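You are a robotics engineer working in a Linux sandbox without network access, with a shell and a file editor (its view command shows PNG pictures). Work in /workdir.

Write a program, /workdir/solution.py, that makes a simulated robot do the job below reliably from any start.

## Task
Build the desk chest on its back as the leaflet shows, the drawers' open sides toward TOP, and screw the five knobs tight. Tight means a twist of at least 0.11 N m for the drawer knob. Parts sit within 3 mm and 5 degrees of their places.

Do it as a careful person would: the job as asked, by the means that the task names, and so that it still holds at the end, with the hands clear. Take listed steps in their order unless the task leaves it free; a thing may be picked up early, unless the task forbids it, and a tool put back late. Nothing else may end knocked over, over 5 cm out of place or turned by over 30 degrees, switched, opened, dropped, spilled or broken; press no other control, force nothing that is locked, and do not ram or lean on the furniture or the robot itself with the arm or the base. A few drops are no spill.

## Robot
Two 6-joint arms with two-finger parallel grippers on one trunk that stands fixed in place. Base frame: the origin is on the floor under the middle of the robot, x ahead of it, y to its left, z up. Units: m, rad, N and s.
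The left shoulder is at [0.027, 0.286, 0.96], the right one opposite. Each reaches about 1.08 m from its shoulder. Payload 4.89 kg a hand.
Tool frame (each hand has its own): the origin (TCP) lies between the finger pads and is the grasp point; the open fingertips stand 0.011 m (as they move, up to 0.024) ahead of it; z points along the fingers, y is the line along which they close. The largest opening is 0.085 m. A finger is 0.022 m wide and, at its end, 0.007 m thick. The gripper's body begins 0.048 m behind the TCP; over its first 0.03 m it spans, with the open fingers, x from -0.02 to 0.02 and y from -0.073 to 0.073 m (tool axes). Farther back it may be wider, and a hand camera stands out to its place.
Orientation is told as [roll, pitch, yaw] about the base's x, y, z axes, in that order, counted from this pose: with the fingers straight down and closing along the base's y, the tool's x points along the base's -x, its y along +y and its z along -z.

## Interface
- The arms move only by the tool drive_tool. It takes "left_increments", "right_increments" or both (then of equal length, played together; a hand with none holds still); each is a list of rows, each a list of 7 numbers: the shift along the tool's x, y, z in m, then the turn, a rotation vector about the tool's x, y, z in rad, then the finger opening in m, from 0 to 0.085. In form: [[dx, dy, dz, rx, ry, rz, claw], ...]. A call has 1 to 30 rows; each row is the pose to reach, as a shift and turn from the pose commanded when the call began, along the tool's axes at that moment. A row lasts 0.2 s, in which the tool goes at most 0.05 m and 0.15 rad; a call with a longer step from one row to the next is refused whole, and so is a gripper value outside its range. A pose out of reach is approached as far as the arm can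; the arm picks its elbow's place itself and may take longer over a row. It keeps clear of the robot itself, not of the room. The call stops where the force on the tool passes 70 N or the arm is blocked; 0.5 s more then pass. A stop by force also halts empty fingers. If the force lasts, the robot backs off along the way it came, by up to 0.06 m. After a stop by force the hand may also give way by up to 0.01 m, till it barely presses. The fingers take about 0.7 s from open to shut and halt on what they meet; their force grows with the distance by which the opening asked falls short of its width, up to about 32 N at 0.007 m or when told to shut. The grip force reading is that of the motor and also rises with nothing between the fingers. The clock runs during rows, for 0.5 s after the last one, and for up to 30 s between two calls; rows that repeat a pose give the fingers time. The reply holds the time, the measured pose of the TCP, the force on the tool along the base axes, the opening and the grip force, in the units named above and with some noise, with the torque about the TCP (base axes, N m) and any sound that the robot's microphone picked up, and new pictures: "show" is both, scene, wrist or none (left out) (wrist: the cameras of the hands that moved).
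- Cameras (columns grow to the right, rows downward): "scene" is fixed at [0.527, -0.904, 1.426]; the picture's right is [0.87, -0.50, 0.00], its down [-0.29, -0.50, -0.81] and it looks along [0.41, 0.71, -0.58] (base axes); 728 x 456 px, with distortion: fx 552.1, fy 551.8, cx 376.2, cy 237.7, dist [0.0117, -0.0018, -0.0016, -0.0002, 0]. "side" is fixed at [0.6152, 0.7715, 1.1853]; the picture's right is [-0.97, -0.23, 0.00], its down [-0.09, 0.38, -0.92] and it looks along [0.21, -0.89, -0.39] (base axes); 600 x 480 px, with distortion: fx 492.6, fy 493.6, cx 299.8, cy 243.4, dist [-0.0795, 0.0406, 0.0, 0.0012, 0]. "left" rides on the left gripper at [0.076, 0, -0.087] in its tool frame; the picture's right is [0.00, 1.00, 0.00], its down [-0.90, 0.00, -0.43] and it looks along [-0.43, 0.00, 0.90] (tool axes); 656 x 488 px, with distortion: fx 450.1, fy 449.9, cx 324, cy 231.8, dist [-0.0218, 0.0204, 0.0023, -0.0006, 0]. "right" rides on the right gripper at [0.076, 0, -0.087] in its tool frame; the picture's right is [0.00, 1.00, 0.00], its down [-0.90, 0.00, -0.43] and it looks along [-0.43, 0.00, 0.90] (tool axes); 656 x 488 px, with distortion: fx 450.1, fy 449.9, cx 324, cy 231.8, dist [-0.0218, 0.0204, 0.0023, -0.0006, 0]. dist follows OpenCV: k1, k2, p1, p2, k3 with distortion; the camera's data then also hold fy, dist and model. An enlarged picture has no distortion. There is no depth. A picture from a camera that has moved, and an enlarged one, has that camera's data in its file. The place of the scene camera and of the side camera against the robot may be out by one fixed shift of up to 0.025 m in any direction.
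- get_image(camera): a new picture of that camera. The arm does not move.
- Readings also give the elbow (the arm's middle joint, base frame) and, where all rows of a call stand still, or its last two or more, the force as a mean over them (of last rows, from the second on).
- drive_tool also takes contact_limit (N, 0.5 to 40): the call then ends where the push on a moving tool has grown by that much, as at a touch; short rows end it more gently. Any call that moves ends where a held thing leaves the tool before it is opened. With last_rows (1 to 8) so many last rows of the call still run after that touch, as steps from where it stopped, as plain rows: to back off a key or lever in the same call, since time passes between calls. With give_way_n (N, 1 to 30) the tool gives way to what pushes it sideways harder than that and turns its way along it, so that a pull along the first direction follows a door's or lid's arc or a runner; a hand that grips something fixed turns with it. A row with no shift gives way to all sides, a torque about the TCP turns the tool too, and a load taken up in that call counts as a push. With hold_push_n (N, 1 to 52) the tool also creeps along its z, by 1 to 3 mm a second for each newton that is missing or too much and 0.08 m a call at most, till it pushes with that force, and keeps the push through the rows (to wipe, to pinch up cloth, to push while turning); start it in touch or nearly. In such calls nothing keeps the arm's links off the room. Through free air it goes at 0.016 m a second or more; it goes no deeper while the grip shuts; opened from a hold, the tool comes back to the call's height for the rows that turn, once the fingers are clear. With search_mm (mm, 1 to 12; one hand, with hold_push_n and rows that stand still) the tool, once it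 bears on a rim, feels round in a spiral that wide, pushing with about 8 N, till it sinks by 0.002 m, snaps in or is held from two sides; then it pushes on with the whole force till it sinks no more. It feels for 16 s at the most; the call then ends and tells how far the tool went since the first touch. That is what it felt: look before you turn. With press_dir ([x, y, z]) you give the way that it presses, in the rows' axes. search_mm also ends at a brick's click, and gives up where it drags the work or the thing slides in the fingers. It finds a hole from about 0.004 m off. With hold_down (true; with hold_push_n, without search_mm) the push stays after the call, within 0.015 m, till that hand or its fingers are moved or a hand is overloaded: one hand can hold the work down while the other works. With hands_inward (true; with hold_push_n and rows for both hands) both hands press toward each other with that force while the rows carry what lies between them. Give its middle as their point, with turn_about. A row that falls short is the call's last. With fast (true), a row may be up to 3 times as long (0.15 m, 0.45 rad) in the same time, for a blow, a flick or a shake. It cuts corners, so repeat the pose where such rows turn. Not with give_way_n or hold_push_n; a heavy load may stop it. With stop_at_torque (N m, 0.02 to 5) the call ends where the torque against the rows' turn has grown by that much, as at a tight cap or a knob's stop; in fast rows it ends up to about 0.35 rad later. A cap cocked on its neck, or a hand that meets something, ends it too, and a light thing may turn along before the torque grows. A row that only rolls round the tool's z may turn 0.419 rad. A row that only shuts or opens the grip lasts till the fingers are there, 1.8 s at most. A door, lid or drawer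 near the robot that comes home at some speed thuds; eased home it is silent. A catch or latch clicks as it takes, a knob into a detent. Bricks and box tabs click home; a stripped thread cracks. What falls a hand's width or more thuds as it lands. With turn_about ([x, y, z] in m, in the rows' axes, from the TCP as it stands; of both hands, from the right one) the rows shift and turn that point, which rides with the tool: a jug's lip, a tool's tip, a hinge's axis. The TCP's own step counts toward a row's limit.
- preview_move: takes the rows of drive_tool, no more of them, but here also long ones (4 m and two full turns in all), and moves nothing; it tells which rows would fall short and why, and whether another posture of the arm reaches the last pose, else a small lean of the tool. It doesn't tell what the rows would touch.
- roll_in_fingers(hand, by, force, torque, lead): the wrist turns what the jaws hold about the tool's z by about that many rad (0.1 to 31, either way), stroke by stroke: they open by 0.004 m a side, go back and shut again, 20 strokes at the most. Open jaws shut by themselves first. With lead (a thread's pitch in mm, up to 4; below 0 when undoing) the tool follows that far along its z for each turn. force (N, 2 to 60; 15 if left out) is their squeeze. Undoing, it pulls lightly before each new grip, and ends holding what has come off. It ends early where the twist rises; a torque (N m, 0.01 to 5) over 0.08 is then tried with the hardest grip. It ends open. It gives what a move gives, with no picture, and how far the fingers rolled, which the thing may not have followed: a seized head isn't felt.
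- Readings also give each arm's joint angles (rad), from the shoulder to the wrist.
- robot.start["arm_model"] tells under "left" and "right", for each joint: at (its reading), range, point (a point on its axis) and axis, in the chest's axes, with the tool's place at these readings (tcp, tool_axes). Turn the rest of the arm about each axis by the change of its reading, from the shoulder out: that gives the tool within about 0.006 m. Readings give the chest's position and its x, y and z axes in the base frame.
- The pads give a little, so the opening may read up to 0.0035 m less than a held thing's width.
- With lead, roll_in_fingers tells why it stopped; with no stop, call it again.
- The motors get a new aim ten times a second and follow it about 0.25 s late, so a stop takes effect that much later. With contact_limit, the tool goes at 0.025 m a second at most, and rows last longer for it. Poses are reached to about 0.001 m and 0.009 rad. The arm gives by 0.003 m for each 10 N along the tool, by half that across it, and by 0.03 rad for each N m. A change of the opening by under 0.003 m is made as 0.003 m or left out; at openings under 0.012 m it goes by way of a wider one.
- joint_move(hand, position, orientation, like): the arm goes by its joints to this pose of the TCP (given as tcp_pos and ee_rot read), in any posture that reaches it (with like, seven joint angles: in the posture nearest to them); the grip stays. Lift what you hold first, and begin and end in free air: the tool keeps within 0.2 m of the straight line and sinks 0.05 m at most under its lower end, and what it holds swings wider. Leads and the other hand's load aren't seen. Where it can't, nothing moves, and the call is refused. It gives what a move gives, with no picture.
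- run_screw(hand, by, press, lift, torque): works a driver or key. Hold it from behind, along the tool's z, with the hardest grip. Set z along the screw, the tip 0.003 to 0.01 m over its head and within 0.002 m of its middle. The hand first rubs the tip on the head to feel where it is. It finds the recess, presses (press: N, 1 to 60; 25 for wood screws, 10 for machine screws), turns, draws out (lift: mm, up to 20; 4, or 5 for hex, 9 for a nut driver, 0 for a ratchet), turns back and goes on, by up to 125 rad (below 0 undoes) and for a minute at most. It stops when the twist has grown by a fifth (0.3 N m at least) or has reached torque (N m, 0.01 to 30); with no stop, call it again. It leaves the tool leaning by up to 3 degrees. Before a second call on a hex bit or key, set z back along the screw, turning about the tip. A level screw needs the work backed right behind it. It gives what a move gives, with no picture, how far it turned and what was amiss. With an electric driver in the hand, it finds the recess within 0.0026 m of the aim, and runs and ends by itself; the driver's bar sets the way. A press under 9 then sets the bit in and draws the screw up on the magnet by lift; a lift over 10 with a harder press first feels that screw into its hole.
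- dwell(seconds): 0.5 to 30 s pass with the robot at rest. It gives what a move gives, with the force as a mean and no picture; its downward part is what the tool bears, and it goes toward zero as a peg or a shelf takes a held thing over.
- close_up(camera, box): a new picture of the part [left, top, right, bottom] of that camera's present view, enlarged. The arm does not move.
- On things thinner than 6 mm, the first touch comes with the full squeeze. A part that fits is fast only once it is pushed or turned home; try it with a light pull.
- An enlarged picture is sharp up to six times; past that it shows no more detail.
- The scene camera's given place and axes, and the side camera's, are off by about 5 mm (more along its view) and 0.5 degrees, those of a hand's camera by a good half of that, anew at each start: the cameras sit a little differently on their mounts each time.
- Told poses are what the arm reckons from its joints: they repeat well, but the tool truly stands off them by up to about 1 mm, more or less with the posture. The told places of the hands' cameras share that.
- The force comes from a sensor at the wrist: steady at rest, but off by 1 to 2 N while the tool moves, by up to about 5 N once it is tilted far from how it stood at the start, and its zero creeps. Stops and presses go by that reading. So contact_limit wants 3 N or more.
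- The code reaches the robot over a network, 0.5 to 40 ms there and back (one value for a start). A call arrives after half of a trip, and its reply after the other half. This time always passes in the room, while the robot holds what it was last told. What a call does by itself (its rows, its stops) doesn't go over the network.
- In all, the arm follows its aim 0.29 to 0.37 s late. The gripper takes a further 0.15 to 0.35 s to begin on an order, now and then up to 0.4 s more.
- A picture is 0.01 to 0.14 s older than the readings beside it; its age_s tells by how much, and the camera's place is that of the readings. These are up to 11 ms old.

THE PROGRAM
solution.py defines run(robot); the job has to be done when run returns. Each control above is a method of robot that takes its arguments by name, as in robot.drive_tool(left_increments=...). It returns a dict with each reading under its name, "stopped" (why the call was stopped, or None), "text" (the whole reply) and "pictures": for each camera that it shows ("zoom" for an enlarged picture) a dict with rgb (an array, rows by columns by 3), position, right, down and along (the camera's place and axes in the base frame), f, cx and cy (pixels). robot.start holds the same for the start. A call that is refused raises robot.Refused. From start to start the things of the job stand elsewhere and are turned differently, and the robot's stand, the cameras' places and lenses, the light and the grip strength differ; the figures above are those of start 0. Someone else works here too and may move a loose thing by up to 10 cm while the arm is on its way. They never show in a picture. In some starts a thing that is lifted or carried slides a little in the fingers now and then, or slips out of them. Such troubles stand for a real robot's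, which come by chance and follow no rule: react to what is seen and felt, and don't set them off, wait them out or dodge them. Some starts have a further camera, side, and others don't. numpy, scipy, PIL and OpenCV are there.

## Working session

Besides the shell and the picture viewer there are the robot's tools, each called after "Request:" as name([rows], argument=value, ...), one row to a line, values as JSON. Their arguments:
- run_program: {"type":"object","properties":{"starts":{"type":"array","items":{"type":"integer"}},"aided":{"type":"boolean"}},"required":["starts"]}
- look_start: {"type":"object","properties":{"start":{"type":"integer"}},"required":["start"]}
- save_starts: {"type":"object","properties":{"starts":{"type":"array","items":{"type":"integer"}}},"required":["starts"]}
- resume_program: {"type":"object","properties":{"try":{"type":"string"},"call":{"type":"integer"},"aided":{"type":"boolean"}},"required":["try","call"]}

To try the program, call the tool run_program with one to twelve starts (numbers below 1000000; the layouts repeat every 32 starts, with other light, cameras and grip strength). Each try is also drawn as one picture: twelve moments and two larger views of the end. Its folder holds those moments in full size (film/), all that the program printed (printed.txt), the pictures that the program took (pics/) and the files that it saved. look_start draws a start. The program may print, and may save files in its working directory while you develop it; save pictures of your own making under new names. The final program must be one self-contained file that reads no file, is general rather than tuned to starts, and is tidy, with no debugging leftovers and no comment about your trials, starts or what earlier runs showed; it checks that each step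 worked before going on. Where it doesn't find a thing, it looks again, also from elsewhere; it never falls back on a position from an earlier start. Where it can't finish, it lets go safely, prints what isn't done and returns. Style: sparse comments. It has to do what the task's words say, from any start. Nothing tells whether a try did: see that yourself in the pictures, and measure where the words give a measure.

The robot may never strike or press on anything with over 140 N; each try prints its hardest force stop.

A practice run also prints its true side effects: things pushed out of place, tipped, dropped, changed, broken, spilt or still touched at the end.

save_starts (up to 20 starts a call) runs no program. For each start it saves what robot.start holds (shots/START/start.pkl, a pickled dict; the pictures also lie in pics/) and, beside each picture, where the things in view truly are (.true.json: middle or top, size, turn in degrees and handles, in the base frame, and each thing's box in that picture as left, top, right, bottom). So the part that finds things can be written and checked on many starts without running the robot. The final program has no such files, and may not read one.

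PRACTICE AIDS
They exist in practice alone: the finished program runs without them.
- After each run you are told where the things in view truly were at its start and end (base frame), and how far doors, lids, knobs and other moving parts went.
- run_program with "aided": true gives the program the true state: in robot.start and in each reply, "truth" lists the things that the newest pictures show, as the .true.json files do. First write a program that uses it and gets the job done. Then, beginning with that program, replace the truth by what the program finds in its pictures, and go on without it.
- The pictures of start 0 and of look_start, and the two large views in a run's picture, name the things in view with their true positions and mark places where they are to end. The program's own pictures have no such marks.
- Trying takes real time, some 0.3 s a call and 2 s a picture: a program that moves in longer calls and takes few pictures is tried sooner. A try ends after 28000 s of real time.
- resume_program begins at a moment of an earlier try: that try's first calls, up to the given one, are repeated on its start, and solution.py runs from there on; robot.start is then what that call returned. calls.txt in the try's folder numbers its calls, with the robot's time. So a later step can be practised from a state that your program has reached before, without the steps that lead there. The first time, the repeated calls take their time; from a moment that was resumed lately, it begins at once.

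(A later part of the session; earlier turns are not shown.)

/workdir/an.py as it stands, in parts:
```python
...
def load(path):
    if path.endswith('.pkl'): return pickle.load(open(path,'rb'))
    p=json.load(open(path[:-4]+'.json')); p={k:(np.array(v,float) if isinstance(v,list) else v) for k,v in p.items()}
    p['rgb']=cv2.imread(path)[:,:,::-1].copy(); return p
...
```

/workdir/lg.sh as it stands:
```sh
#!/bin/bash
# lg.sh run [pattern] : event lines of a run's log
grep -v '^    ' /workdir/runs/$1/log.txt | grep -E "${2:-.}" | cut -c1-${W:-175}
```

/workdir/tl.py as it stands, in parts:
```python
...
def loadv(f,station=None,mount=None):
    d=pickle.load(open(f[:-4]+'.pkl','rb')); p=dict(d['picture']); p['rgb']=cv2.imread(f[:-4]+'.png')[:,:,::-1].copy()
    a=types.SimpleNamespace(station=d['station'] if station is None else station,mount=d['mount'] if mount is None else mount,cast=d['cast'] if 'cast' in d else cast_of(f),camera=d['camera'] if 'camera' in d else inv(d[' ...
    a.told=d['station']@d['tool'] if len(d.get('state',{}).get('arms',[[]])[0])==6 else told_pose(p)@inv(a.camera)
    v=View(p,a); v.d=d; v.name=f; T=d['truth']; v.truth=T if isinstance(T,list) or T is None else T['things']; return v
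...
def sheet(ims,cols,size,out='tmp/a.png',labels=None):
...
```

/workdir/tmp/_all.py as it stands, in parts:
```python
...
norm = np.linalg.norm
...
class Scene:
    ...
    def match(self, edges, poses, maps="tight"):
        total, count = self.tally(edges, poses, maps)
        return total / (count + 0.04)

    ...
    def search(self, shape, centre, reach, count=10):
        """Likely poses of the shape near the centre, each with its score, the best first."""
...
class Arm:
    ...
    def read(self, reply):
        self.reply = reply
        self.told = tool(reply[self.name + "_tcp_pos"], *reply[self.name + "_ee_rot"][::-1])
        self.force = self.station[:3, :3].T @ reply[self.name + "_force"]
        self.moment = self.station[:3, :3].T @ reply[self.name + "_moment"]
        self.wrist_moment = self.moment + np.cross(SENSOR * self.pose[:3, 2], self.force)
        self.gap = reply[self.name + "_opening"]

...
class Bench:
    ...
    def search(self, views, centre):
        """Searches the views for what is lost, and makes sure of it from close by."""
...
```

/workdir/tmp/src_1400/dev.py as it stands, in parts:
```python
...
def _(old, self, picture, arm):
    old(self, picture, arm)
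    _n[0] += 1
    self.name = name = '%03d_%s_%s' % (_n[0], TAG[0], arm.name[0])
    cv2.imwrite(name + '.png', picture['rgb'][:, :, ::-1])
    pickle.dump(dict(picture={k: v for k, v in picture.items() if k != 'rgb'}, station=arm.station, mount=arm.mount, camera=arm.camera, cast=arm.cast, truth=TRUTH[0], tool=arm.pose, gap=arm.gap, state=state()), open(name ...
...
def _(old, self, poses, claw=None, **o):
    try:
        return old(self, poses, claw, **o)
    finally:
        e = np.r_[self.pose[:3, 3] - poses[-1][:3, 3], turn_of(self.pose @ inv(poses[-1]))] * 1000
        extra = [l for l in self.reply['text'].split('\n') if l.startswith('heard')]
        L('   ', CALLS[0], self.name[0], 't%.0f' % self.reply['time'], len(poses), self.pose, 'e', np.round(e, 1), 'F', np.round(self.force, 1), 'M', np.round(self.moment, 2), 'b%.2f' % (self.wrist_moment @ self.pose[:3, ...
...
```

```bash
cd /workdir && awk '/regard 166/{f=1} /regard 184/{f=0} f' runs/055_start120/log.txt | cut -c1-165 | sed -n '1,14p;52,90p'; python3 - <<'E'
import sys; sys.path.insert(0,'.')
from tl import *
import glob
ims=[cv2.imread(glob.glob(f'runs/055_start120/{n:03d}_*.png')[0]) for n in (134,135,167,168,179,180)]
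sheet(ims,3,(560,420),labels=['134','135','167','168','179','180'])
E
```

```text
 regard 166 True s0.55/0.55 d[ 1.2 -0.1 -0.2][ 0 -2  0] TAKEN truth[0 0 0] y90.0 t180
    484 l t1109 1 T[-0.0687 -0.0003  0.1492][ 0.   -0.   -1.57] e [-0.2 -0.6  0.1 -2.4 -4.2 -1.8] F [-0.1 -0.4 -1.1] M [ 0.05 -0.03  0.01] b-0.01 g 0.0120 m0.097 
    485 l t1110 1 T[-0.0679  0.001   0.1493][ 0.    0.01 -1.56] e [0.6 0.7 0.2 6.6 5.8 6.3] F [-0.5 -0.2 -1.8] M [ 0.02 -0.07  0.  ] b-0.01 g 0.0120 m0.094 
    486 l t1111 1 T[-0.0685 -0.0001  0.1482][ 0.01 -0.   -1.57] e [-0.  -0.4 -0.9 -0.4 -5.2 -2.8] F [-0.1  0.4 -1.8] M [-0.07 -0.03  0.01] b-0.01 g 0.0120 m0.098 
    487 l t1112 1 T[-0.0688  0.001   0.1501][-0.    0.   -1.57] e [-0.3  0.7  1.  -2.4  3.8 -1.8] F [ 0.   0.4 -1.5] M [-0.07 -0.01 -0.  ] b-0.01 g 0.0120 m0.096 
    488 l t1113 1 T[-0.0684 -0.0002  0.1483][-0.    0.   -1.57] e [ 0.1 -0.5 -0.8 -2.4  3.8 -1.8] F [-0.2  0.3 -1.5] M [-0.06 -0.03 -0.  ] b-0.02 g 0.0120 m0.096 
    489 l t1115 6 T[-0.0684 -0.0001  0.1484][-0.    0.   -1.57] e [ 0.  -0.4 -0.7 -2.4  3.8 -1.8] F [ 0.1  0.3 -1.9] M [-0.07  0.01 -0.  ] b-0.03 g 0.0120 m0.096 
    490 l t1117 7 T[-0.068  -0.0003  0.1431][-0.01 -0.   -1.57] e [ 0.5 -0.6 -0.  -9.4  3.8 -1.8] F [-0.   0.8  0.8] M [-0.25  0.   -0.  ] b-0.13 g 0.0120 m0.097 
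    491 l t1124 26 T[-0.0681  0.0002  0.143 ][ 0.    0.   -1.57] e [ 0.4 -0.1 -0.1  0.6 -1.2 -3.8] F [-0.3  0.  -0.8] M [-0.09 -0.04 -0.  ] b-0.09 g 0.0120 m0.097 
    492 l t1126 5 T[-0.0681  0.0004  0.1414][ 0.   -0.   -1.57] e [ 0.4  0.1  0.3 -2.4 -3.2 -2.8] F [0.1 1.  0.5] M [-0.24  0.01  0.01] b-0.09 g 0.0120 m0.099 
    493 l t1132 26 T[-0.0683  0.0001  0.141 ][ 0.    0.   -1.57] e [ 0.2 -0.2 -0.1 -0.4 -1.2 -3.8] F [-0.6  0.5 -0.3] M [-0.2  -0.06 -0.  ] b-0.13 g 0.0120 m0.098 
    494 l t1138 26 T[-0.0683 -0.0002  0.1407][ 0.01  0.   -1.57] e [ 0.2 -0.5 -0.4  2.6 -3.2 -1.8] F [-0.1  0.4 -0.8] M [-0.11 -0.02  0.03] b-0.05 g 0.0120 m0.098 
    495 l t1139 5 T[-0.0682 -0.0002  0.1397][ 0.   -0.   -1.57] e [ 0.3 -0.5  0.6 -2.4 -3.2 -3.8] F [-0.4  0.8  0.7] M [-0.22 -0.04 -0.02] b-0.10 g 0.0120 m0.099 
    496 l t1145 26 T[-0.0686 -0.0005  0.139 ][ 0.    0.   -1.57] e [-0.1 -0.8 -0.1 -0.4 -1.2 -3.8] F [-0.7  0.4 -0.6] M [-0.22 -0.05 -0.04] b-0.16 g 0.0120 m0.099 
 regard 172 False s0.43/0.54 d[-1.9 -0.1 -0.2][ 0 76  0] TAKEN truth[-1  0  0] y90.0 t176
    538 l t1296 5 T[-0.0699 -0.0027  0.1565][ 0.12  0.12 -1.57] e [ 0.1  0.3  0.1  0.2  0.8 -0.5] F [-0.5  0.8 -2. ] M [-0.1  -0.08 -0.04] b-0.03 g 0.0120 m0.076 
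    539 l t1297 1 T[-0.0683 -0.0026  0.1477][ 0.18  0.19 -1.56] e [ 0.2  0.8 -0.7  3.7  3.7  0.4] F [-0.6  1.3 -1.5] M [-0.18 -0.07 -0.02] b-0.05 g 0.0120 m0.067 
    540 l t1298 1 T[-0.0689 -0.0038  0.1486][ 0.18  0.17 -1.56] e [-0.4 -0.4  0.2 -5.3 -6.   0.1] F [-0.3  0.5 -1.8] M [-0.06 -0.06 -0.01] b-0.05 g 0.0120 m0.070 
    541 l t1299 1 T[-0.0679 -0.0038  0.1488][ 0.18  0.19 -1.56] e [ 0.6 -0.4  0.4  1.7  3.7  0.4] F [-0.3  0.8 -2.3] M [-0.1  -0.04 -0.01] b-0.06 g 0.0120 m0.066 
    542 l t1301 6 T[-0.0681 -0.0036  0.1483][ 0.18  0.19 -1.56] e [ 0.4 -0.3 -0.1  1.7  3.7  0.4] F [-0.4  0.9 -1.9] M [-0.1  -0.05 -0.  ] b-0.04 g 0.0120 m0.066 
    543 l t1304 8 T[-0.0677 -0.0034  0.1432][ 0.18  0.18 -1.56] e [ 0.8 -0.   0.8 -3.3  3.7  0.4] F [-0.2  1.3  0.4] M [-0.3  -0.06  0.01] b-0.10 g 0.0120 m0.068 
    544 l t1310 26 T[-0.0682 -0.0037  0.1428][ 0.18  0.18 -1.56] e [ 0.3 -0.3  0.4 -0.3  3.7  0.4] F [-0.4  0.9 -1.4] M [-0.18 -0.05 -0.02] b-0.10 g 0.0120 m0.068 
    545 l t1312 5 T[-0.0678 -0.0033  0.141 ][ 0.18  0.18 -1.56] e [ 0.7  0.1  0.6 -3.3  3.7  0.4] F [-0.5  1.7  0.4] M [-0.33 -0.03 -0.03] b-0.08 g 0.0120 m0.068 
    546 l t1318 26 T[-0.0677 -0.0034  0.1407][ 0.18  0.18 -1.56] e [ 0.8 -0.   0.3 -1.3  3.7  0.4] F [-0.5  1.  -1.1] M [-0.25 -0.05 -0.03] b-0.14 g 0.0120 m0.068 
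    547 l t1324 26 T[-0.0683 -0.0035  0.1405][ 0.18  0.18 -1.56] e [ 0.2 -0.1  0.1 -0.3  3.7  0.4] F [-0.4  0.9 -1.6] M [-0.16 -0.07 -0.02] b-0.09 g 0.0120 m0.068 
    548 l t1326 5 T[-0.0683 -0.0031  0.1394][ 0.18  0.18 -1.56] e [ 0.2  0.3  1.  -3.3  3.7  0.4] F [-0.6  1.7 -0.1] M [-0.33 -0.1  -0.01] b-0.09 g 0.0120 m0.069 
    549 l t1332 26 T[-0.068  -0.0038  0.1387][ 0.18  0.18 -1.56] e [ 0.5 -0.4  0.3 -3.3  3.7  0.4] F [-0.7  0.9 -1.2] M [-0.31 -0.05 -0.02] b-0.22 g 0.0120 m0.069 
    550 l t1338 26 T[-0.068  -0.0038  0.1389][ 0.18  0.19 -1.56] e [ 0.5 -0.4  0.5  1.7  3.7  0.4] F [-0.6  1.  -2.2] M [-0.14 -0.09 -0.04] b-0.07 g 0.0120 m0.068 
    551 l t1340 5 T[-0.0678 -0.0034  0.1373][ 0.17  0.18 -1.56] e [ 0.7 -0.   0.9 -3.3  4.7  0.6] F [-0.6  2.  -0. ] M [-0.34 -0.07 -0.02] b-0.06 g 0.0120 m0.069 
    552 l t1346 26 T[-0.068  -0.003   0.1369][ 0.18  0.18 -1.56] e [ 0.5  0.4  0.5 -1.3  4.7  0.6] F [-0.3  1.1 -0.7] M [-0.3  -0.05 -0.  ] b-0.17 g 0.0120 m0.069 
    553 l t1352 26 T[-0.0682 -0.0034  0.1364][ 0.18  0.18 -1.56] e [ 0.3 -0.   0.  -0.3  3.7  0.4] F [-0.5  1.1 -1.6] M [-0.16 -0.07 -0.01] b-0.06 g 0.0120 m0.069 
 regard 174 False s0.43/0.55 d[-1.7  0.   0.5][ 0 69  0] TAKEN truth[0 0 0] y90.0 t176
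    556 l t1355 5 T[-0.0683 -0.0032  0.1566][ 0.18  0.19 -1.56] e [0.2 0.2 0.2 1.7 3.7 0.4] F [-0.5  1.1 -2.2] M [-0.13 -0.07 -0.02] b-0.05 g 0.0120 m0.065 
    557 l t1356 1 T[-0.0681 -0.0076  0.1482][ 0.24  0.23 -1.56] e [ 0.4  0.3  0.7 -1.6 -3.1  2.6] F [-0.2  1.3 -1.6] M [-0.17 -0.03 -0.  ] b-0.06 g 0.0120 m0.058 
    558 l t1357 1 T[-0.0682 -0.0079  0.1467][ 0.23  0.25 -1.56] e [ 0.3 -0.  -0.8  6.4  7.4  1.9] F [-0.7  1.5 -1.3] M [-0.21 -0.09 -0.03] b-0.06 g 0.0120 m0.054 
    559 l t1358 1 T[-0.0694 -0.0082  0.1476][ 0.24  0.23 -1.57] e [-0.9 -0.3  0.2 -1.6 -3.1 -8.4] F [-0.9  1.4 -2.1] M [-0.16 -0.13 -0.04] b-0.06 g 0.0120 m0.059 
    560 l t1359 1 T[-0.0679 -0.0078  0.1473][ 0.24  0.23 -1.56] e [ 0.6  0.1 -0.2 -0.6 -3.1  0.6] F [-0.3  1.3 -2. ] M [-0.15 -0.07 -0.02] b-0.06 g 0.0120 m0.057 
    561 l t1361 6 T[-0.068  -0.0078  0.1474][ 0.24  0.23 -1.56] e [ 0.5  0.  -0.1 -0.6 -3.1  0.6] F [-0.4  1.3 -1.7] M [-0.17 -0.08 -0.02] b-0.06 g 0.0120 m0.058 
    562 l t1364 8 T[-0.0681 -0.0077  0.1423][ 0.23  0.23 -1.56] e [ 0.4  0.2  0.8 -8.6 -3.1  0.7] F [-0.4  1.8  0.2] M [-0.32 -0.05 -0.  ] b-0.06 g 0.0120 m0.060 
    563 l t1370 26 T[-0.0683 -0.0079  0.1415][ 0.23  0.23 -1.56] e [ 0.2 -0.   0.  -6.6 -3.1  0.7] F [-0.7  1.5 -0.3] M [-0.3  -0.09 -0.03] b-0.10 g 0.0120 m0.060 
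    564 l t1372 5 T[-0.0681 -0.0079  0.1399][ 0.23  0.23 -1.56] e [ 0.4 -0.   0.4 -7.6 -3.1  0.7] F [-1.   2.3  0.3] M [-0.37 -0.15 -0.04] b-0.04 g 0.0120 m0.060 
    565 l t1378 26 T[-0.0683 -0.0077  0.1394][ 0.23  0.23 -1.56] e [ 0.2  0.2 -0.1 -6.6 -3.1  0.7] F [-1.   1.5 -0.3] M [-0.32 -0.13 -0.06] b-0.12 g 0.0120 m0.060 
    566 l t1380 5 T[-0.068  -0.0076  0.1378][ 0.23  0.23 -1.56] e [ 0.5  0.3  0.3 -8.6 -3.1  0.7] F [-0.7  2.6  0.5] M [-0.44 -0.11 -0.04] b-0.06 g 0.0120 m0.061 
    567 l t1386 26 T[-0.0676 -0.0081  0.1374][ 0.23  0.23 -1.56] e [ 0.9 -0.2 -0.1 -4.6 -3.1  0.7] F [-1.   1.4 -0.7] M [-0.27 -0.11 -0.05] b-0.11 g 0.0120 m0.060 
    568 l t1387 5 T[-0.0675 -0.0081  0.1364][ 0.23  0.23 -1.56] e [ 1.  -0.2  0.9 -6.6 -3.1  0.7] F [-0.1  1.8 -0.2] M [-0.34 -0.04  0.01] b-0.10 g 0.0120 m0.060 
    569 l t1393 26 T[-0.0686 -0.0081  0.1356][ 0.23  0.23 -1.55] e [-0.1 -0.2  0.1 -2.6 -1.2  3.2] F [-0.6  1.4 -0.8] M [-0.29 -0.09 -0.03] b-0.13 g 0.0120 m0.060 
 regard 176 False s0.40/0.52 d[-1.5  0.   0.4][ 0 71  0] TAKEN truth[0 0 1] y90.0 t176
    572 l t1397 5 T[-0.0679 -0.0075  0.1559][ 0.24  0.24 -1.55] e [ 0.6  0.4  0.4  0.4 -1.2  4.2] F [-0.7  1.  -2.3] M [-0.1  -0.1  -0.03] b-0.06 g 0.0120 m0.055 
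    573 l t1398 1 T[-0.0669 -0.0058  0.147 ][ 0.29  0.29 -1.55] e [ 0.1  0.4  0.3 -4.1  0.7  4. ] F [-0.5  1.3 -1.6] M [-0.18 -0.08 -0.04] b-0.09 g 0.0120 m0.048 
    574 l t1399 1 T[-0.0665 -0.0071  0.146 ][ 0.29  0.29 -1.55] e [ 0.5 -0.9 -0.7  1.9  1.6  4.3] F [-0.8  1.2 -1.7] M [-0.16 -0.13 -0.06] b-0.09 g 0.0120 m0.047 
    575 l t1400 1 T[-0.0668 -0.0057  0.1466][ 0.29  0.29 -1.56] e [ 0.2  0.5 -0.1  2.9  1.6 -4.7] F [-0.6  1.5 -2.1] M [-0.19 -0.09 -0.04] b-0.10 g 0.0120 m0.048 
    576 l t1402 6 T[-0.0669 -0.0057  0.1465][ 0.29  0.29 -1.56] e [ 0.1  0.5 -0.2  2.9  1.6 -4.7] F [-1.   1.7 -2. ] M [-0.22 -0.14 -0.06] b-0.10 g 0.0120 m0.048 
    577 l t1404 7 T[-0.0666 -0.0057  0.1419][ 0.29  0.29 -1.56] e [ 0.4  0.5  1.2 -3.1  1.6 -4.7] F [-0.3  2.4  0.4] M [-0.4  -0.03 -0.  ] b-0.05 g 0.0120 m0.050 
```

View /workdir/tmp/a.png

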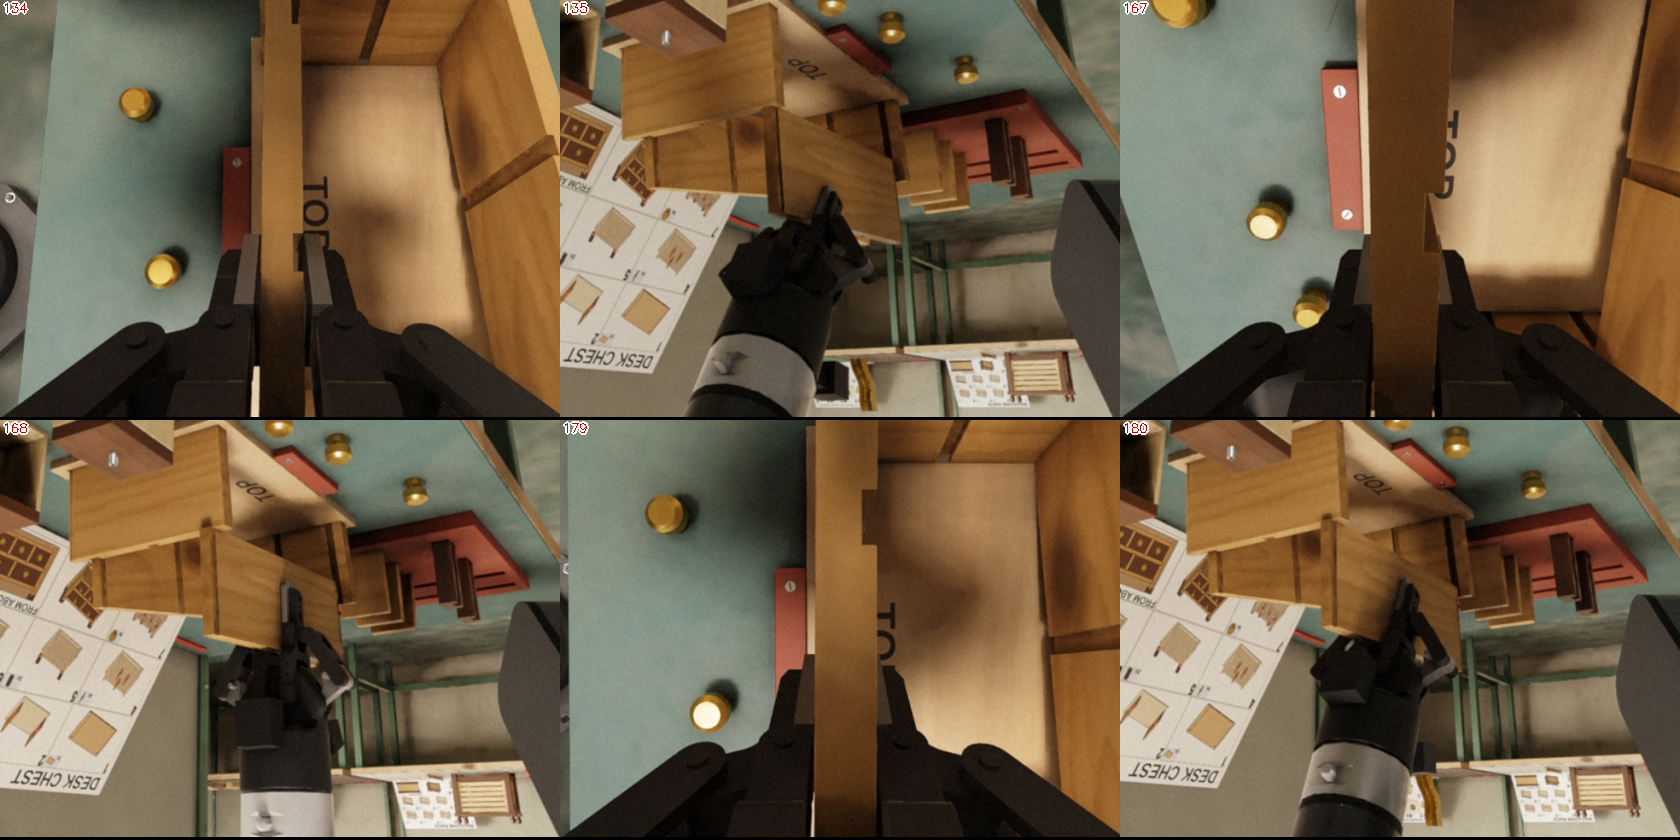

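```bash
cd /workdir && python3 - <<'E'
import pickle,glob,numpy as np
np.set_printoptions(suppress=True,precision=4,linewidth=200)
for n in (55,62,125,130,136,146,166,168,180,192,208,212,214,223):
    f=glob.glob(f'runs/055_start120/{n:03d}_*.pkl')[0]; d=pickle.load(open(f,'rb')); T=d['truth']; T=T if isinstance(T,list) else T['things']
    if n==55: print(T[0])
    print(f[-16:],[(t.get('name','')[6:],np.array(t['middle']),t.get('turn'),t.get('tilt')) for t in T if any(k in t.get('name','') for k in('side','floor'))])
E
grep -c PRESS runs/05*/log.txt | grep -v ":0"; grep -c "enter failed" runs/05*/log.txt | grep -v ":0"
```

```text
{'name': 'chest side', 'centre': [0.849, 0.173, 0.79], 'size': [0.014, 0.165, 0.09], 'yaw': 90.0, 'tilt': 179, 'foot_top_z': [0.745, 0.835]}
runs/050_start98/log.txt:1
runs/055_start120/log.txt:4
runs/050_start102/log.txt:8
runs/050_start110/log.txt:11
runs/050_start96/log.txt:91
runs/050_start98/log.txt:1
runs/050_start99/log.txt:5
runs/051_start128/log.txt:1
runs/051_start135/log.txt:1
runs/051_start137/log.txt:1
runs/055_start120/log.txt:8Traceback (most recent call last):
  File "<stdin>", line 6, in <module>
KeyError: 'middle'
```

```bash
cd /workdir && python3 - <<'E'
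import pickle,glob,numpy as np
np.set_printoptions(suppress=True,precision=4,linewidth=200)
for n in (55,62,125,130,136,146,166,168,180,192,208,212,214,223):
    f=glob.glob(f'runs/055_start120/{n:03d}_*.pkl')[0]; d=pickle.load(open(f,'rb')); T=d['truth']; T=T if isinstance(T,list) else T['things']
    print(f[-16:],[(t.get('name','')[6:],*t['centre'],t.get('yaw'),t.get('tilt'),t['foot_top_z']) for t in T if any(k in t.get('name','') for k in('side','floor'))])
E
for n in 050_start96 050_start110 050_start102 050_start99; do echo $n; W=120 ./lg.sh $n | grep -E "^PLAN|enter failed|TROUBLE" | grep -B1 -E "enter failed" | uniq -c | head -24; done
```

```text
0/055_held_l.pkl [('side', 0.849, 0.173, 0.79, 90.0, 179, [0.745, 0.835]), ('side', 0.849, -0.074, 0.79, -90.0, 1, [0.745, 0.835]), ('floor', 0.907, 0.049, 0.869, -90.0, 1, [0.824, 0.914])]
/062_study_l.pkl [('side', 0.849, 0.183, 0.79, 90.0, 168, [0.745, 0.836]), ('side', 0.849, -0.068, 0.79, -90.0, 7, [0.745, 0.836]), ('floor', 0.908, 0.062, 0.815, -90.0, 12, [0.748, 0.881])]
0/125_take_l.pkl [('side', 0.849, 0.183, 0.79, 90.0, 167, [0.745, 0.836]), ('side', 0.849, -0.069, 0.79, -90.0, 7, [0.745, 0.836]), ('floor', 0.908, 0.061, 0.815, -90.0, 11, [0.75, 0.881])]
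0/130_held_l.pkl [('side', 0.849, 0.182, 0.79, 90.0, 168, [0.745, 0.836]), ('side', 0.85, -0.069, 0.79, -90.0, 7, [0.745, 0.836]), ('floor', 0.908, 0.061, 0.815, -90.0, 11, [0.75, 0.879])]
0/136_home_l.pkl [('side', 0.849, 0.183, 0.79, 90.0, 168, [0.745, 0.836]), ('side', 0.849, -0.068, 0.79, -90.0, 7, [0.745, 0.836]), ('floor', 0.907, 0.061, 0.814, -90.0, 11, [0.75, 0.879])]
20/146_rev_l.pkl [('side', 0.849, 0.183, 0.79, 90.0, 168, [0.745, 0.836]), ('side', 0.849, -0.068, 0.79, -90.0, 7, [0.745, 0.836]), ('floor', 0.907, 0.061, 0.814, -90.0, 11, [0.75, 0.879])]
0/166_held_r.pkl [('side', 0.849, 0.183, 0.79, 90.0, 168, [0.745, 0.836]), ('side', 0.849, -0.068, 0.79, -90.0, 7, [0.745, 0.836]), ('floor', 0.907, 0.061, 0.814, -90.0, 11, [0.75, 0.879])]
0/168_held_r.pkl [('side', 0.849, 0.183, 0.79, 90.0, 168, [0.745, 0.836]), ('side', 0.849, -0.068, 0.79, -90.0, 7, [0.745, 0.836]), ('floor', 0.908, 0.061, 0.814, -90.0, 10, [0.75, 0.877])]
0/180_held_r.pkl [('side', 0.849, 0.181, 0.79, 90.0, 170, [0.745, 0.836]), ('side', 0.849, -0.069, 0.79, -90.0, 6, [0.745, 0.836]), ('floor', 0.908, 0.059, 0.81, -90.0, 9, [0.749, 0.871])]
0/192_held_r.pkl [('side', 0.849, 0.18, 0.79, 90.0, 170, [0.745, 0.836]), ('side', 0.85, -0.07, 0.79, -90.0, 6, [0.745, 0.836]), ('floor', 0.908, 0.058, 0.809, -90.0, 9, [0.749, 0.869])]
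0/208_held_r.pkl [('side', 0.849, 0.18, 0.79, 90.0, 170, [0.745, 0.836]), ('side', 0.85, -0.07, 0.79, -90.0, 6, [0.745, 0.836]), ('floor', 0.908, 0.058, 0.809, -90.0, 8, [0.749, 0.868])]
0/212_held_r.pkl [('side', 0.849, 0.174, 0.79, 90.0, 180, [0.745, 0.835]), ('side', 0.848, -0.073, 0.79, -90.0, 0, [0.745, 0.835]), ('floor', 0.907, 0.051, 0.792, -90.0, 0, [0.75, 0.835])]
0/214_home_l.pkl [('side', 0.849, 0.174, 0.79, 90.0, 180, [0.745, 0.835]), ('side', 0.848, -0.073, 0.79, -90.0, 0, [0.745, 0.835]), ('floor', 0.907, 0.051, 0.792, -90.0, 0, [0.75, 0.835])]
0/223_home_l.pkl [('side', 0.849, 0.174, 0.79, 90.0, 180, [0.745, 0.835]), ('side', 0.849, -0.073, 0.79, -90.0, 0, [0.745, 0.835]), ('floor', 0.907, 0.051, 0.792, -90.0, 0, [0.75, 0.835])]
050_start96
      1 PLAN side T[-0.1104  0.4199  0.0493][0.01 0.   3.14]  0.86 l w14 tip[-3  0 -9] tilt0.13 -> left side
     13  enter failed
      1 --
      1 PLAN side T[-0.0499  0.5207  0.045 ][-0.    0.01 -3.14]  0.87 l w14 tip[-3  0 -9] tilt0.13 -> left side
     13  enter failed
      1 --
      1 PLAN side T[0.0498 0.5201 0.0461][ 0.    0.   -3.14]  0.91 l w14 tip[-3  0 18] tilt0.13 -> left side
     13  enter failed
      1 --
      1 PLAN side T[-0.0505  0.5202  0.0457][ 0.    0.   -3.14]  0.87 l w14 tip[-3  0 18] tilt0.13 -> left side
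     13  enter failed
      1 --
      1 PLAN side T[0.075  0.5208 0.0453][-0.01  0.02 -3.14]  0.96 l w14 tip[-3  0 18] tilt0.12 -> left side
     13  enter failed
      1 --
      1 PLAN side T[-0.0245  0.5202  0.045 ][-0.01  0.01 -3.14]  0.87 l w14 tip[-3  0 -9] tilt0.12 -> left side
     13  enter failed
      1 --
      1 PLAN side T[0.076  0.5189 0.0452][ 0.01 -0.02  3.14]  0.96 l w14 tip[-19   0  -9] tilt0.12 -> left side
     13  enter failed
050_start110
      1 PLAN divider T[-0.0648  0.3098  0.0455][ 0.01  0.   -0.01]  1.43 r w10 tip[11  0  8] tilt0.39 -> lower divider
      5  enter failed
      1 --
      1 PLAN small drawer T[ 0.1621 -0.0073  0.0418][ 0.  -0.   0.5]  3.00 r w50 tip[-7  0 26] tilt0.39 -> drawer 4
      6  enter failed
050_start102
      1 PLAN side T[-0.1108  0.3651  0.0487][ 0. -0. -0.]  1.16 l w14 tip[-3  0  9] tilt0.26 -> right side
      1  enter failed
      1 PLAN side T[-0.1112  0.4199  0.0481][-0.01  0.01 -3.14]  0.64 l w14 tip[-3  0 -9] tilt0.01 -> left side
      1  enter failed
      1 --
      1 PLAN top T[0.0594 0.3209 0.0454][-0.01 -0.    1.57]  0.97 l w12 tip[0 0 8] tilt0.01 -> top
      5  enter failed
      1 --
      1 PLAN wide drawer T[ 0.0773 -0.3033  0.042 ][0.   0.   2.19]  2.67 r w50 tip[ 0  0 26] tilt0.39 -> drawer 2
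      1  enter failed
050_start99
      1 PLAN side T[-0.1095  0.3654  0.0487][ 0.  0. -0.]  1.65 l w14 tip[-19   0   9] tilt0.39 -> right side
      1  enter failed
      1 PLAN side T[-0.1104  0.4194  0.0493][0.01 0.02 3.14]  0.67 l w14 tip[-3  0 -9] tilt0.01 -> left side
      4  enter failed
```

```bash
cd /workdir && awk '/^PLAN floor/{f=1} /^PLAN top/{f=0} f' runs/055_start120/log.txt | cut -c1-175 | tail -32; python3 - <<'E'
import sys; sys.path.insert(0,'.')
from tl import *
import glob
fs=[glob.glob(f'runs/055_start120/{n:03d}_*.png')[0] for n in (56,57,58,59,60,61)]
for f in fs:
    v=loadv(f); print(f[-16:],[(t.get('name','')[6:],*t['centre'],t.get('yaw'),t.get('tilt')) for t in v.truth if any(k in t.get('name','') for k in('side','floor'))])
sheet([cv2.imread(f) for f in fs],3,(560,420),labels=[f[-16:] for f in fs])
E
```

```text
 regard 54 True s0.61/0.61 d[ 0.7  0.1 -0.6][0 1 1] TAKEN truth[0 0 0] y-90.0 t0
    146 l t314 1 T[0.058  0.0099 0.1712][-0.31  0.31  1.55] e [ 0.5  0.6 -0.6  3.9  0.7 -1.1] F [ 0.5 -1.3 -1. ] M [ 0.19  0.05 -0.02] b-0.07 g 0.0120 m0.019 
    147 l t316 1 T[0.0571 0.0095 0.1715][-0.31  0.31  1.55] e [-0.4  0.2 -0.3 -5.1 -1.2 -0.4] F [ 0.7 -1.  -1.1] M [0.15 0.07 0.  ] b-0.08 g 0.0120 m0.021 
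    148 l t318 6 T[0.0571 0.0094 0.1717][-0.31  0.31  1.55] e [-0.4  0.  -0.  -5.1 -1.1 -0.4] F [ 1.  -1.  -1.4] M [ 0.13  0.1  -0.02] b-0.08 g 0.0120 m0.021 
    149 l t320 7 T[0.0573 0.0091 0.1657][-0.32  0.31  1.55] e [-0.2 -0.2 -0.1 -7.1 -1.2 -0.4] F [ 1.1 -1.2 -0.8] M [ 0.14  0.09 -0.03] b-0.03 g 0.0120 m0.022 
    150 l t322 5 T[0.0572 0.0091 0.1644][-0.32  0.32  1.55] e [ -0.3  -0.2   0.6 -12.1   0.7  -0.1] F [ 0.7 -0.5  1.5] M [-0.1   0.11 -0.02] b0.25 g 0.0120 m0.023 
    151 l t328 26 T[0.0572 0.0093 0.1639][-0.31  0.32  1.55] e [-0.3 -0.   0.1 -8.1  1.6  0.5] F [-0.3 -0.8  0.5] M [ 0.06  0.22 -0.07] b0.07 g 0.0120 m0.022 
    152 l t334 26 T[0.0571 0.0086 0.1636][-0.31  0.31  1.55] e [-0.4 -0.7 -0.2 -5.1  0.7  0.9] F [ 0.2 -0.7 -1.3] M [0.11 0.11 0.  ] b-0.09 g 0.0120 m0.022 
    153 l t337 6 T[0.0571 0.0088 0.162 ][-0.31  0.31  1.55] e [-0.4 -0.5  0.2 -3.1 -1.2 -0.4] F [ 0.7 -0.8 -1.2] M [ 0.16  0.12 -0.02] b-0.12 g 0.0120 m0.023 
    154 l t338 5 T[0.0573 0.0086 0.1598][-0.31  0.31  1.55] e [-0.2 -0.7  0.  -3.1 -1.2 -0.4] F [ 0.4 -1.1 -1.1] M [0.19 0.08 0.01] b-0.10 g 0.0120 m0.023 
 regard 56 True s0.59/0.60 d[-0.1 -0.  -0.2][ -1 -14   0] TAKEN truth[0 0 0] y-90.0 t1
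    157 l t343 17 T[0.0582 0.0096 0.1265][-0.32  0.32  1.55] e [ 0.7  1.  48.7 -8.1 -1.2 -0.4] F [ 0.5  1.1 -0.7] M [0.19 0.03 0.02] b-0.38 g 0.0120 m0.029 in row 10 (left han
    158 l t344 1 T[0.0576 0.0083 0.1277][-0.31  0.3   1.55] e [ 0.1 -0.3  0.2  1.9 -4.9  1.2] F [ 3.1  1.5 -1. ] M [ 0.31  0.02 -0.01] b-0.57 g 0.0120 m0.029 
    159 l t346 10 T[0.0579 0.0092 0.1261][-0.32  0.31  1.55] e [ 0.4  0.6 48.3 -3.1 -3.9  0.8] F [ 0.1  2.  -0.2] M [ 0.2   0.05 -0.04] b-0.48 g 0.0120 m0.029 in row 3 (left h
    160 l t347 1 T[0.0575 0.009  0.1263][-0.32  0.31  1.55] e [-0.   0.4 -0.8 -3.1 -5.8  1.6] F [ 0.9  2.5 -1.9] M [ 0.22 -0.04  0.05] b-0.66 g 0.0120 m0.030 
    161 l t348 1 T[0.0579 0.0078 0.1274][-0.31  0.31  1.55] e [ 0.3 -0.8  0.3 -3.1  2.5  1.1] F [ 0.5 -1.   0.4] M [ 0.11  0.04 -0.02] b0.05 g 0.0317 m0.027 
    162 l t350 5 T[0.0568 0.0277 0.1735][-0.31  0.31  1.55] e [-0.7 -0.1  0.3 -3.1  2.5  3.1] F [ 0.1 -1.4  0.4] M [ 0.17 -0.    0.01] b0.04 g 0.0317 m0.025 
    163 l t356 26 T[0.0025 0.0698 0.2908][-0.06 -0.12 -0.91] e [-0.7 -0.5 -0.2 -3.8  2.   4.7] F [-0.2 -0.6 -0. ] M [ 0.08 -0.03  0.01] b-0.01 g 0.0851 m0.044 
    165 l t360 11 T[-0.031  -0.0084  0.2914][ 0.01 -0.13  0.09] e [-0.1 -0.7  0.3  2.4 -3.2  1.6] F [-0.2 -0.1 -0. ] M [ 0.03 -0.04  0.02] b-0.01 g 0.0851 m0.045 
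 check 058_home_l floor ok s0.34 vis0.50 d[ 1.5 -2.7  0.7][-31  -2  -3] truth[-2 10 24] y-90.0 t11
 PRESS
    167 l t364 6 T[0.0544 0.0841 0.1464][-0.03 -0.2  -0.32] e [-0.2 -0.4 -0.2 -0.7  2.3  1.4] F [-0.4 -0.6  0.6] M [ 0.07 -0.06  0.05] b-0.02 g 0.0000 m0.068 
    168 l t366 6 T[0.0547 0.0846 0.129 ][-0.03 -0.2  -0.32] e [ 0.1  0.1 12.3 -0.8 -4.   2.8] F [-1.  -0.6  2.1] M [ 0.06 -0.02  0.02] b0.05 g 0.0000 m0.072 in row 6 (left han
    169 l t367 1 T[0.0546 0.0839 0.167 ][-0.03 -0.2  -0.32] e [ 0.  -0.5 -2.  -0.7 -4.   2.7] F [-0.4 -0.6  0.1] M [ 0.09 -0.06  0.05] b-0.00 g 0.0000 m0.065 
    170 l t369 9 T[0.0027 0.0701 0.2908][-0.06 -0.12 -0.91] e [-0.5 -0.2 -0.2  0.4  1.5  3.1] F [ 0.1 -0.6  0.5] M [ 0.08 -0.01  0.01] b-0.03 g 0.0851 m0.044 
    172 l t373 11 T[-0.0306 -0.0078  0.2906][-0.   -0.13  0.09] e [ 0.3 -0.1 -0.5 -6.8 -1.  -1.6] F [-0.4 -0.3  0.4] M [ 0.04 -0.06  0.02] b-0.01 g 0.0851 m0.045 
 check 060_home_l floor seated s0.34 vis0.50 d[ 1.3 -2.2 -0.2][-14 -12  -2] truth[-1 11 23] y-90.0 t12
    174 l t375 1 T[-0.0306 -0.0078  0.2906][-0.   -0.13  0.08] e [ 0.2 -0.1 -0.3 -4.7 -0.7 -2.1] F [-0.2 -0.3  0.5] M [ 0.04 -0.03  0.03] b-0.01 g 0.0851 m0.045 
ADVANCE call 174 open 17
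    175 l t379 12 T[-0.0476  0.32    0.2577][ 0.   -0.23 -0.  ] e [-0.7 -0.  -0.5  2.2 -1.4 -0.1] F [-0.3 -0.9  0.4] M [ 0.14 -0.04  0.04] b-0.01 g 0.0851 m0.186 
    177 l t383 12 T[0.0239 0.3782 0.2752][-0.01 -0.03 -1.  ] e [ 0.1  0.4 -0.7  2.5 -3.3 -2.5] F [ 0.2 -0.3  0. ] M [ 0.02 -0.   -0.01] b-0.04 g 0.0851 m0.059 
 check 062_study_l top ok s0.68 vis0.41 d[0.1 0.1 0.6][-14   5  -4] truth[0 1 1] y-90.0 t0
0/056_held_r.png [('side', 0.849, 0.173, 0.79, 90.0, 179), ('side', 0.849, -0.074, 0.79, -90.0, 1), ('floor', 0.907, 0.049, 0.869, -90.0, 1)]
0/057_home_l.png [('side', 0.849, 0.183, 0.79, 90.0, 168), ('side', 0.849, -0.068, 0.79, -90.0, 7), ('floor', 0.908, 0.061, 0.817, -90.0, 11)]
0/058_home_l.png [('side', 0.849, 0.183, 0.79, 90.0, 168), ('side', 0.849, -0.068, 0.79, -90.0, 7), ('floor', 0.908, 0.061, 0.817, -90.0, 11)]
0/059_home_l.png [('side', 0.849, 0.183, 0.79, 90.0, 168), ('side', 0.849, -0.068, 0.79, -90.0, 7), ('floor', 0.908, 0.062, 0.815, -90.0, 12)]
0/060_home_l.png [('side', 0.849, 0.183, 0.79, 90.0, 168), ('side', 0.849, -0.068, 0.79, -90.0, 7), ('floor', 0.908, 0.062, 0.815, -90.0, 12)]
/061_study_l.png [('side', 0.849, 0.183, 0.79, 90.0, 168), ('side', 0.849, -0.068, 0.79, -90.0, 7), ('floor', 0.908, 0.062, 0.815, -90.0, 12)]
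```

View /workdir/tmp/a.png

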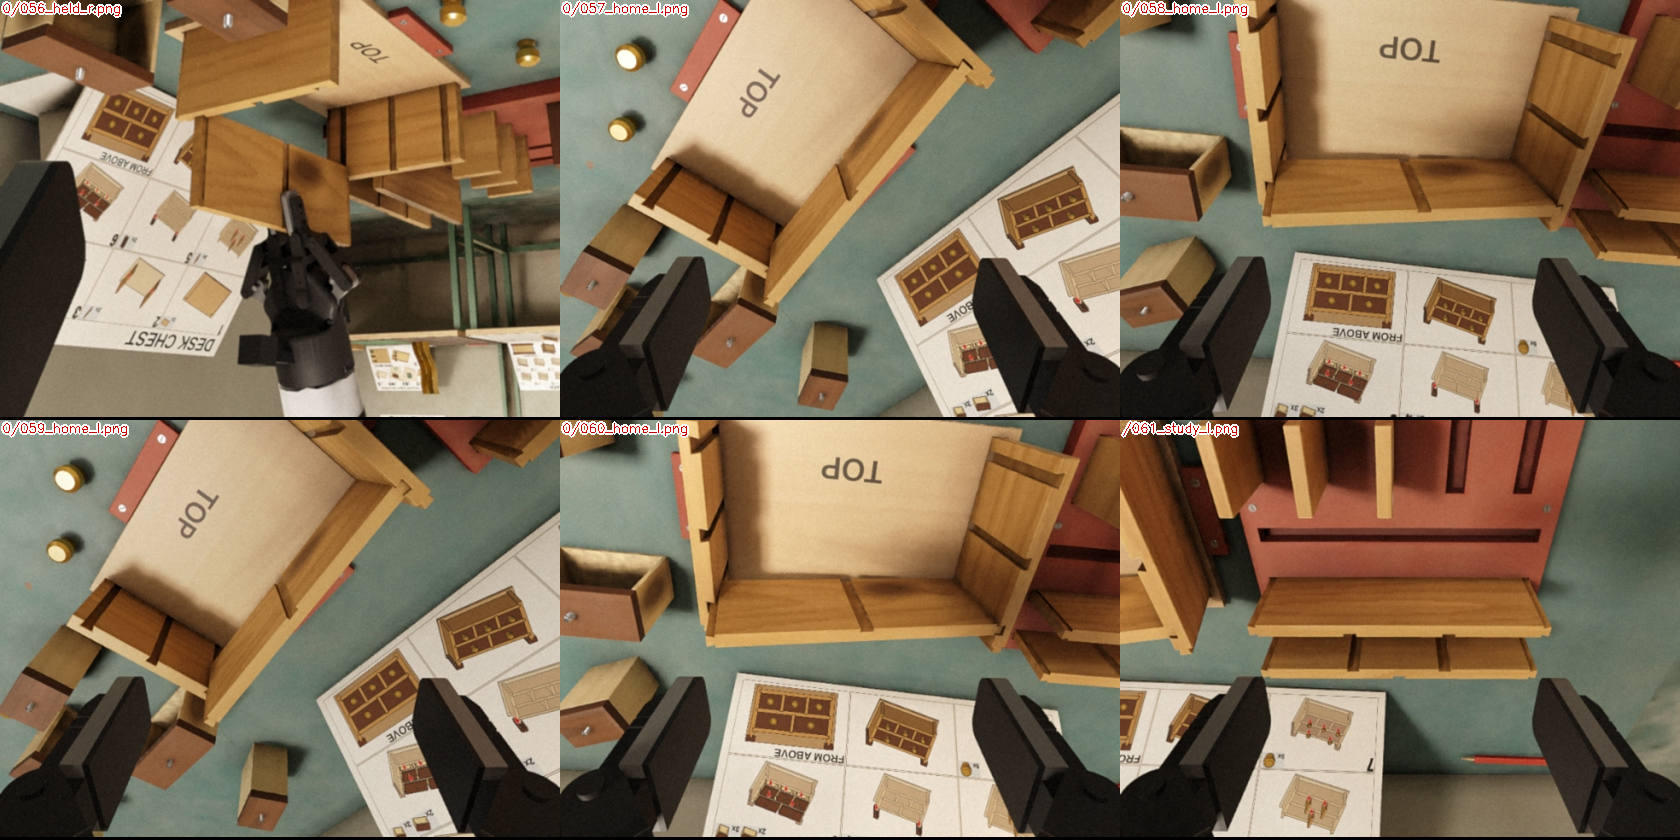

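```bash
cd /workdir && cat runs/0[45]*/log.txt | grep -E "check .* seated " | python3 -c "
import sys,re,numpy as np,collections
d=collections.defaultdict(list)
for l in sys.stdin:
    m=re.search(r'_(\w+)_. ([a-z ]+) seated s([\d.]+) vis([\d.]+).*truth\[([^\]]*)\]',l)
    if not m: continue
    e=np.linalg.norm([float(v) for v in m[5].split()])
    d[m[1],m[2],bool(e<4 or m[2]=='knob')].append(float(m[3]))
for k in sorted(d): print(k,len(d[k]),' '.join('%d'%round(100*s) for s in sorted(d[k])[:14]),'.. med',np.median(d[k]))
"; grep -B12 -A6 PRESS runs/050_start98/log.txt | cut -c1-170
```

```text
('home', 'divider', True) 113 46 48 49 49 49 49 49 49 50 50 50 51 51 51 .. med 0.56
('home', 'floor', False) 2 34 34 .. med 0.34
('home', 'floor', True) 36 65 66 66 67 68 68 68 68 69 69 69 69 69 69 .. med 0.7
('home', 'foot', False) 3 49 50 55 .. med 0.5
('home', 'foot', True) 71 54 55 55 56 56 57 57 57 57 57 58 58 58 58 .. med 0.61
('home', 'knob', True) 173 52 53 56 56 56 57 57 57 57 57 57 57 57 57 .. med 0.61
('home', 'shelf', True) 39 62 66 66 66 67 67 67 67 67 68 68 68 68 68 .. med 0.69
('home', 'side', True) 79 53 54 55 56 57 57 57 58 58 59 59 60 60 61 .. med 0.66
('home', 'top', True) 38 57 58 58 59 60 60 60 60 61 61 61 61 61 61 .. med 0.62
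('rev', 'side', True) 40 47 47 47 48 48 52 52 53 53 53 54 55 56 56 .. med 0.595
    183 l t318 26 T[-0.0685  0.0008  0.1641][ 0.   -0.   -1.57] e [-0.  -0.4 -0.6  2.8 -2.3  0.5] F [ 0.1 -0.1 -2.2] M [-0.01  0.   -0.03] b-0.02 g 0.0120 m0.045 
    184 l t320 6 T[-0.0686  0.001   0.1627][ 0.   -0.   -1.57] e [-0.1 -0.2  0.   2.8 -2.3  0.5] F [-0.1  0.3 -2.2] M [-0.07 -0.02 -0.01] b-0.03 g 0.0120 m0.046 
    185 l t322 6 T[-0.0687  0.0009  0.1603][ 0.   -0.   -1.57] e [-0.2 -0.3 -0.4  2.8 -2.3  0.5] F [-0.3  0.  -2.2] M [-0.03 -0.01  0.01] b-0.03 g 0.0120 m0.047 
    186 l t324 6 T[-0.0684  0.001   0.1588][ 0.   -0.   -1.57] e [ 0.1 -0.2  0.1  2.8 -2.3  0.5] F [-0.8  0.2 -2.1] M [-0.03 -0.09  0.02] b-0.00 g 0.0120 m0.047 
 regard 61 True s0.55/0.55 d[ 1.  -0.   0.1][ 0 -2 -1] TAKEN truth[0 1 0] y-90.0 t0
    189 l t329 17 T[-0.0679  0.0013  0.0827][ 0.   -0.   -1.57] e [ 0.6  0.1  6.   2.8 -2.3  0.5] F [-0.6  0.9  0.8] M [-0.19 -0.04 -0.  ] b-0.06 g 0.0120 m0.061 in row 1
    190 l t330 1 T[-0.068   0.0013  0.083 ][ 0.   -0.   -1.57] e [ 0.5  0.1 -0.7  2.8 -2.3  0.5] F [ 0.   0.3 -1.7] M [-0.06  0.02  0.01] b-0.02 g 0.0120 m0.061 
    191 l t331 1 T[-0.068   0.0013  0.0831][ 0.   -0.   -1.57] e [ 0.4  0.1 -0.6  2.8 -2.3  0.5] F [-0.3  0.  -0.4] M [-0.01 -0.02  0.01] b-0.01 g 0.0324 m0.061 
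    192 l t333 5 T[-0.0682  0.0012  0.1334][ 0.   -0.   -1.57] e [ 0.2 -0.1 -0.3  2.8 -2.3  0.5] F [-0.2  0.4 -0.7] M [-0.08 -0.01 -0.03] b-0.02 g 0.0324 m0.052 
    193 l t335 9 T[-0.1109  0.0783  0.2904][-0.07 -0.12 -1.08] e [-0.5  0.1 -0.6 -0.  -4.8 -0.5] F [ 0.3 -0.  -1. ] M [-0.03  0.01 -0.01] b-0.02 g 0.0852 m0.106 
    195 l t338 11 T[-0.1573  0.0071  0.291 ][-0.   -0.13 -0.08] e [-0.3  0.  -0.1  2.  -0.7 -1.7] F [-0.  -0.1 -0.4] M [ 0.01 -0.   -0.02] b0.01 g 0.0852 m0.105 
 check 063_home_l top ok s0.61 vis0.46 d[-0.1 -1.2 -3. ][0 1 1] truth[-1  0  3] y-90.0 t0
 PRESS
    197 l t342 16 T[-0.3182  0.5005  0.3009][-0.35 -0.64 -0.96] e [ 0.2  0.1  0.5 -1.2  1.6  3.8] F [ 0.5 -0.2 -1. ] M [-0.09 -0.02 -0.01] b-0.04 g 0.0852 m0.410 
    198 r t346 12 T[-0.0674 -0.0805  0.1414][-0.    0.    0.38] e [-0.2  1.1  0.3 -2.6  1.  -0.1] F [ 0.  -0.1  0.4] M [ 0.   -0.02  0.02] b-0.01 g 0.0000 m0.131 
    199 r t347 6 T[-0.067  -0.0805  0.1191][-0.   -0.    0.38] e [ 0.2  1.1  4.1 -1.1 -2.7 -0.1] F [-0.6 -0.5  6.9] M [-0.02  0.05  0.02] b0.16 g 0.0000 m0.136 
    200 r t348 1 T[-0.067  -0.081   0.1552][-0.   -0.    0.38] e [ 0.2  0.5  0.1 -1.8 -0.9 -0.1] F [ 0.5 -0.2  0. ] M [0.01 0.04 0.01] b-0.02 g 0.0000 m0.128 
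    201 r t351 9 T[-0.1575  0.0026  0.2917][-0.   -0.13 -0.03] e [-0.2  0.6  0.6  0.  -0.3 -2.2] F [ 0.1 -0.5  0.7] M [0.06 0.01 0.03] b-0.02 g 0.0852 m0.150 
    203 r t354 11 T[-0.1178 -0.0731  0.2915][ 0.06 -0.12  0.98] e [ 0.4  0.5  0.4 -1.7 -1.3  2.5] F [ 0.4 -0.2  0.2] M [-0.    0.05  0.03] b0.02 g 0.0852 m0.149 
```

```bash
cd /workdir && grep -E "check .* (foot|floor) seated " runs/0[45]*/log.txt | python3 -c "
import sys,re,numpy as np
for l in sys.stdin:
    m=re.search(r'truth\[([^\]]*)\]',l)
    if np.linalg.norm([float(v) for v in m[1].split()])>=4: print(l.strip())
"; python3 - <<'E'
import re,glob,collections,numpy as np
# how much was left at the end of each slide
out=collections.defaultdict(list)
for f in sorted(glob.glob('runs/05*/log.txt')):
    L=open(f).read().split('\n'); name=None
    for i,l in enumerate(L):
        if l.startswith('PLAN'): name=l.split(' T[')[0][5:]
        if l.startswith(' regard') and 'True' in l and i+4<len(L):
            m=re.match(r'\s+\d+ [lr] t\d+ (\d+) T\[([^\]]*)\]\[[^\]]*\] e \[([^\]]*)\]',L[i+1])
            if m and int(m[1])>=12 and name!='knob':
                e=float(m[3].split()[2]); 
                m2=re.match(r'\s+\d+ [lr] t\d+ (\d+) T\[([^\]]*)\]\[[^\]]*\] e \[([^\]]*)\]',L[i+3])
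                out[name].append(e)
                if e>8: print(f[5:-8],name,e,m2 and (m2[1],m2[3].split()[2]))
print({k:len(v) for k,v in out.items()})
E
```

```text
runs/050_start102/log.txt: check 054_home_l floor seated s0.34 vis0.49 d[ 1.4 -1.7  0.8][-19 -13  -4] truth[-1  7 15] y-90.0 t9
runs/055_start120/log.txt: check 060_home_l floor seated s0.34 vis0.50 d[ 1.3 -2.2 -0.2][-14 -12  -2] truth[-1 11 23] y-90.0 t12
runs/055_start160/log.txt: check 131_home_l foot seated s0.49 vis0.31 d[-1.2 -0.7 -1.3][-10  12   4] truth[ 2  1 23] y-90.0 t2
runs/055_start164/log.txt: check 131_home_l foot seated s0.50 vis0.33 d[-0.7 -0.   0.5][ -7 -20   4] truth[ 1  0 13] y-90.0 t1
runs/055_start165/log.txt: check 110_home_r foot seated s0.55 vis0.36 d[-0.4 -0.9 -1. ][  4  -3 -12] truth[ 2 -1  9] y-90.0 t0
050_start102 floor 34.6 ('8', '31.9')
050_start99 foot 33.8 ('7', '7.4')
055_start120 floor 48.7 ('10', '48.3')
055_start120 top 63.5 ('13', '62.2')
{'floor': 38, 'top': 39, 'shelf': 38, 'divider': 113, 'foot': 74, 'small drawer': 90, 'wide drawer': 2}
```

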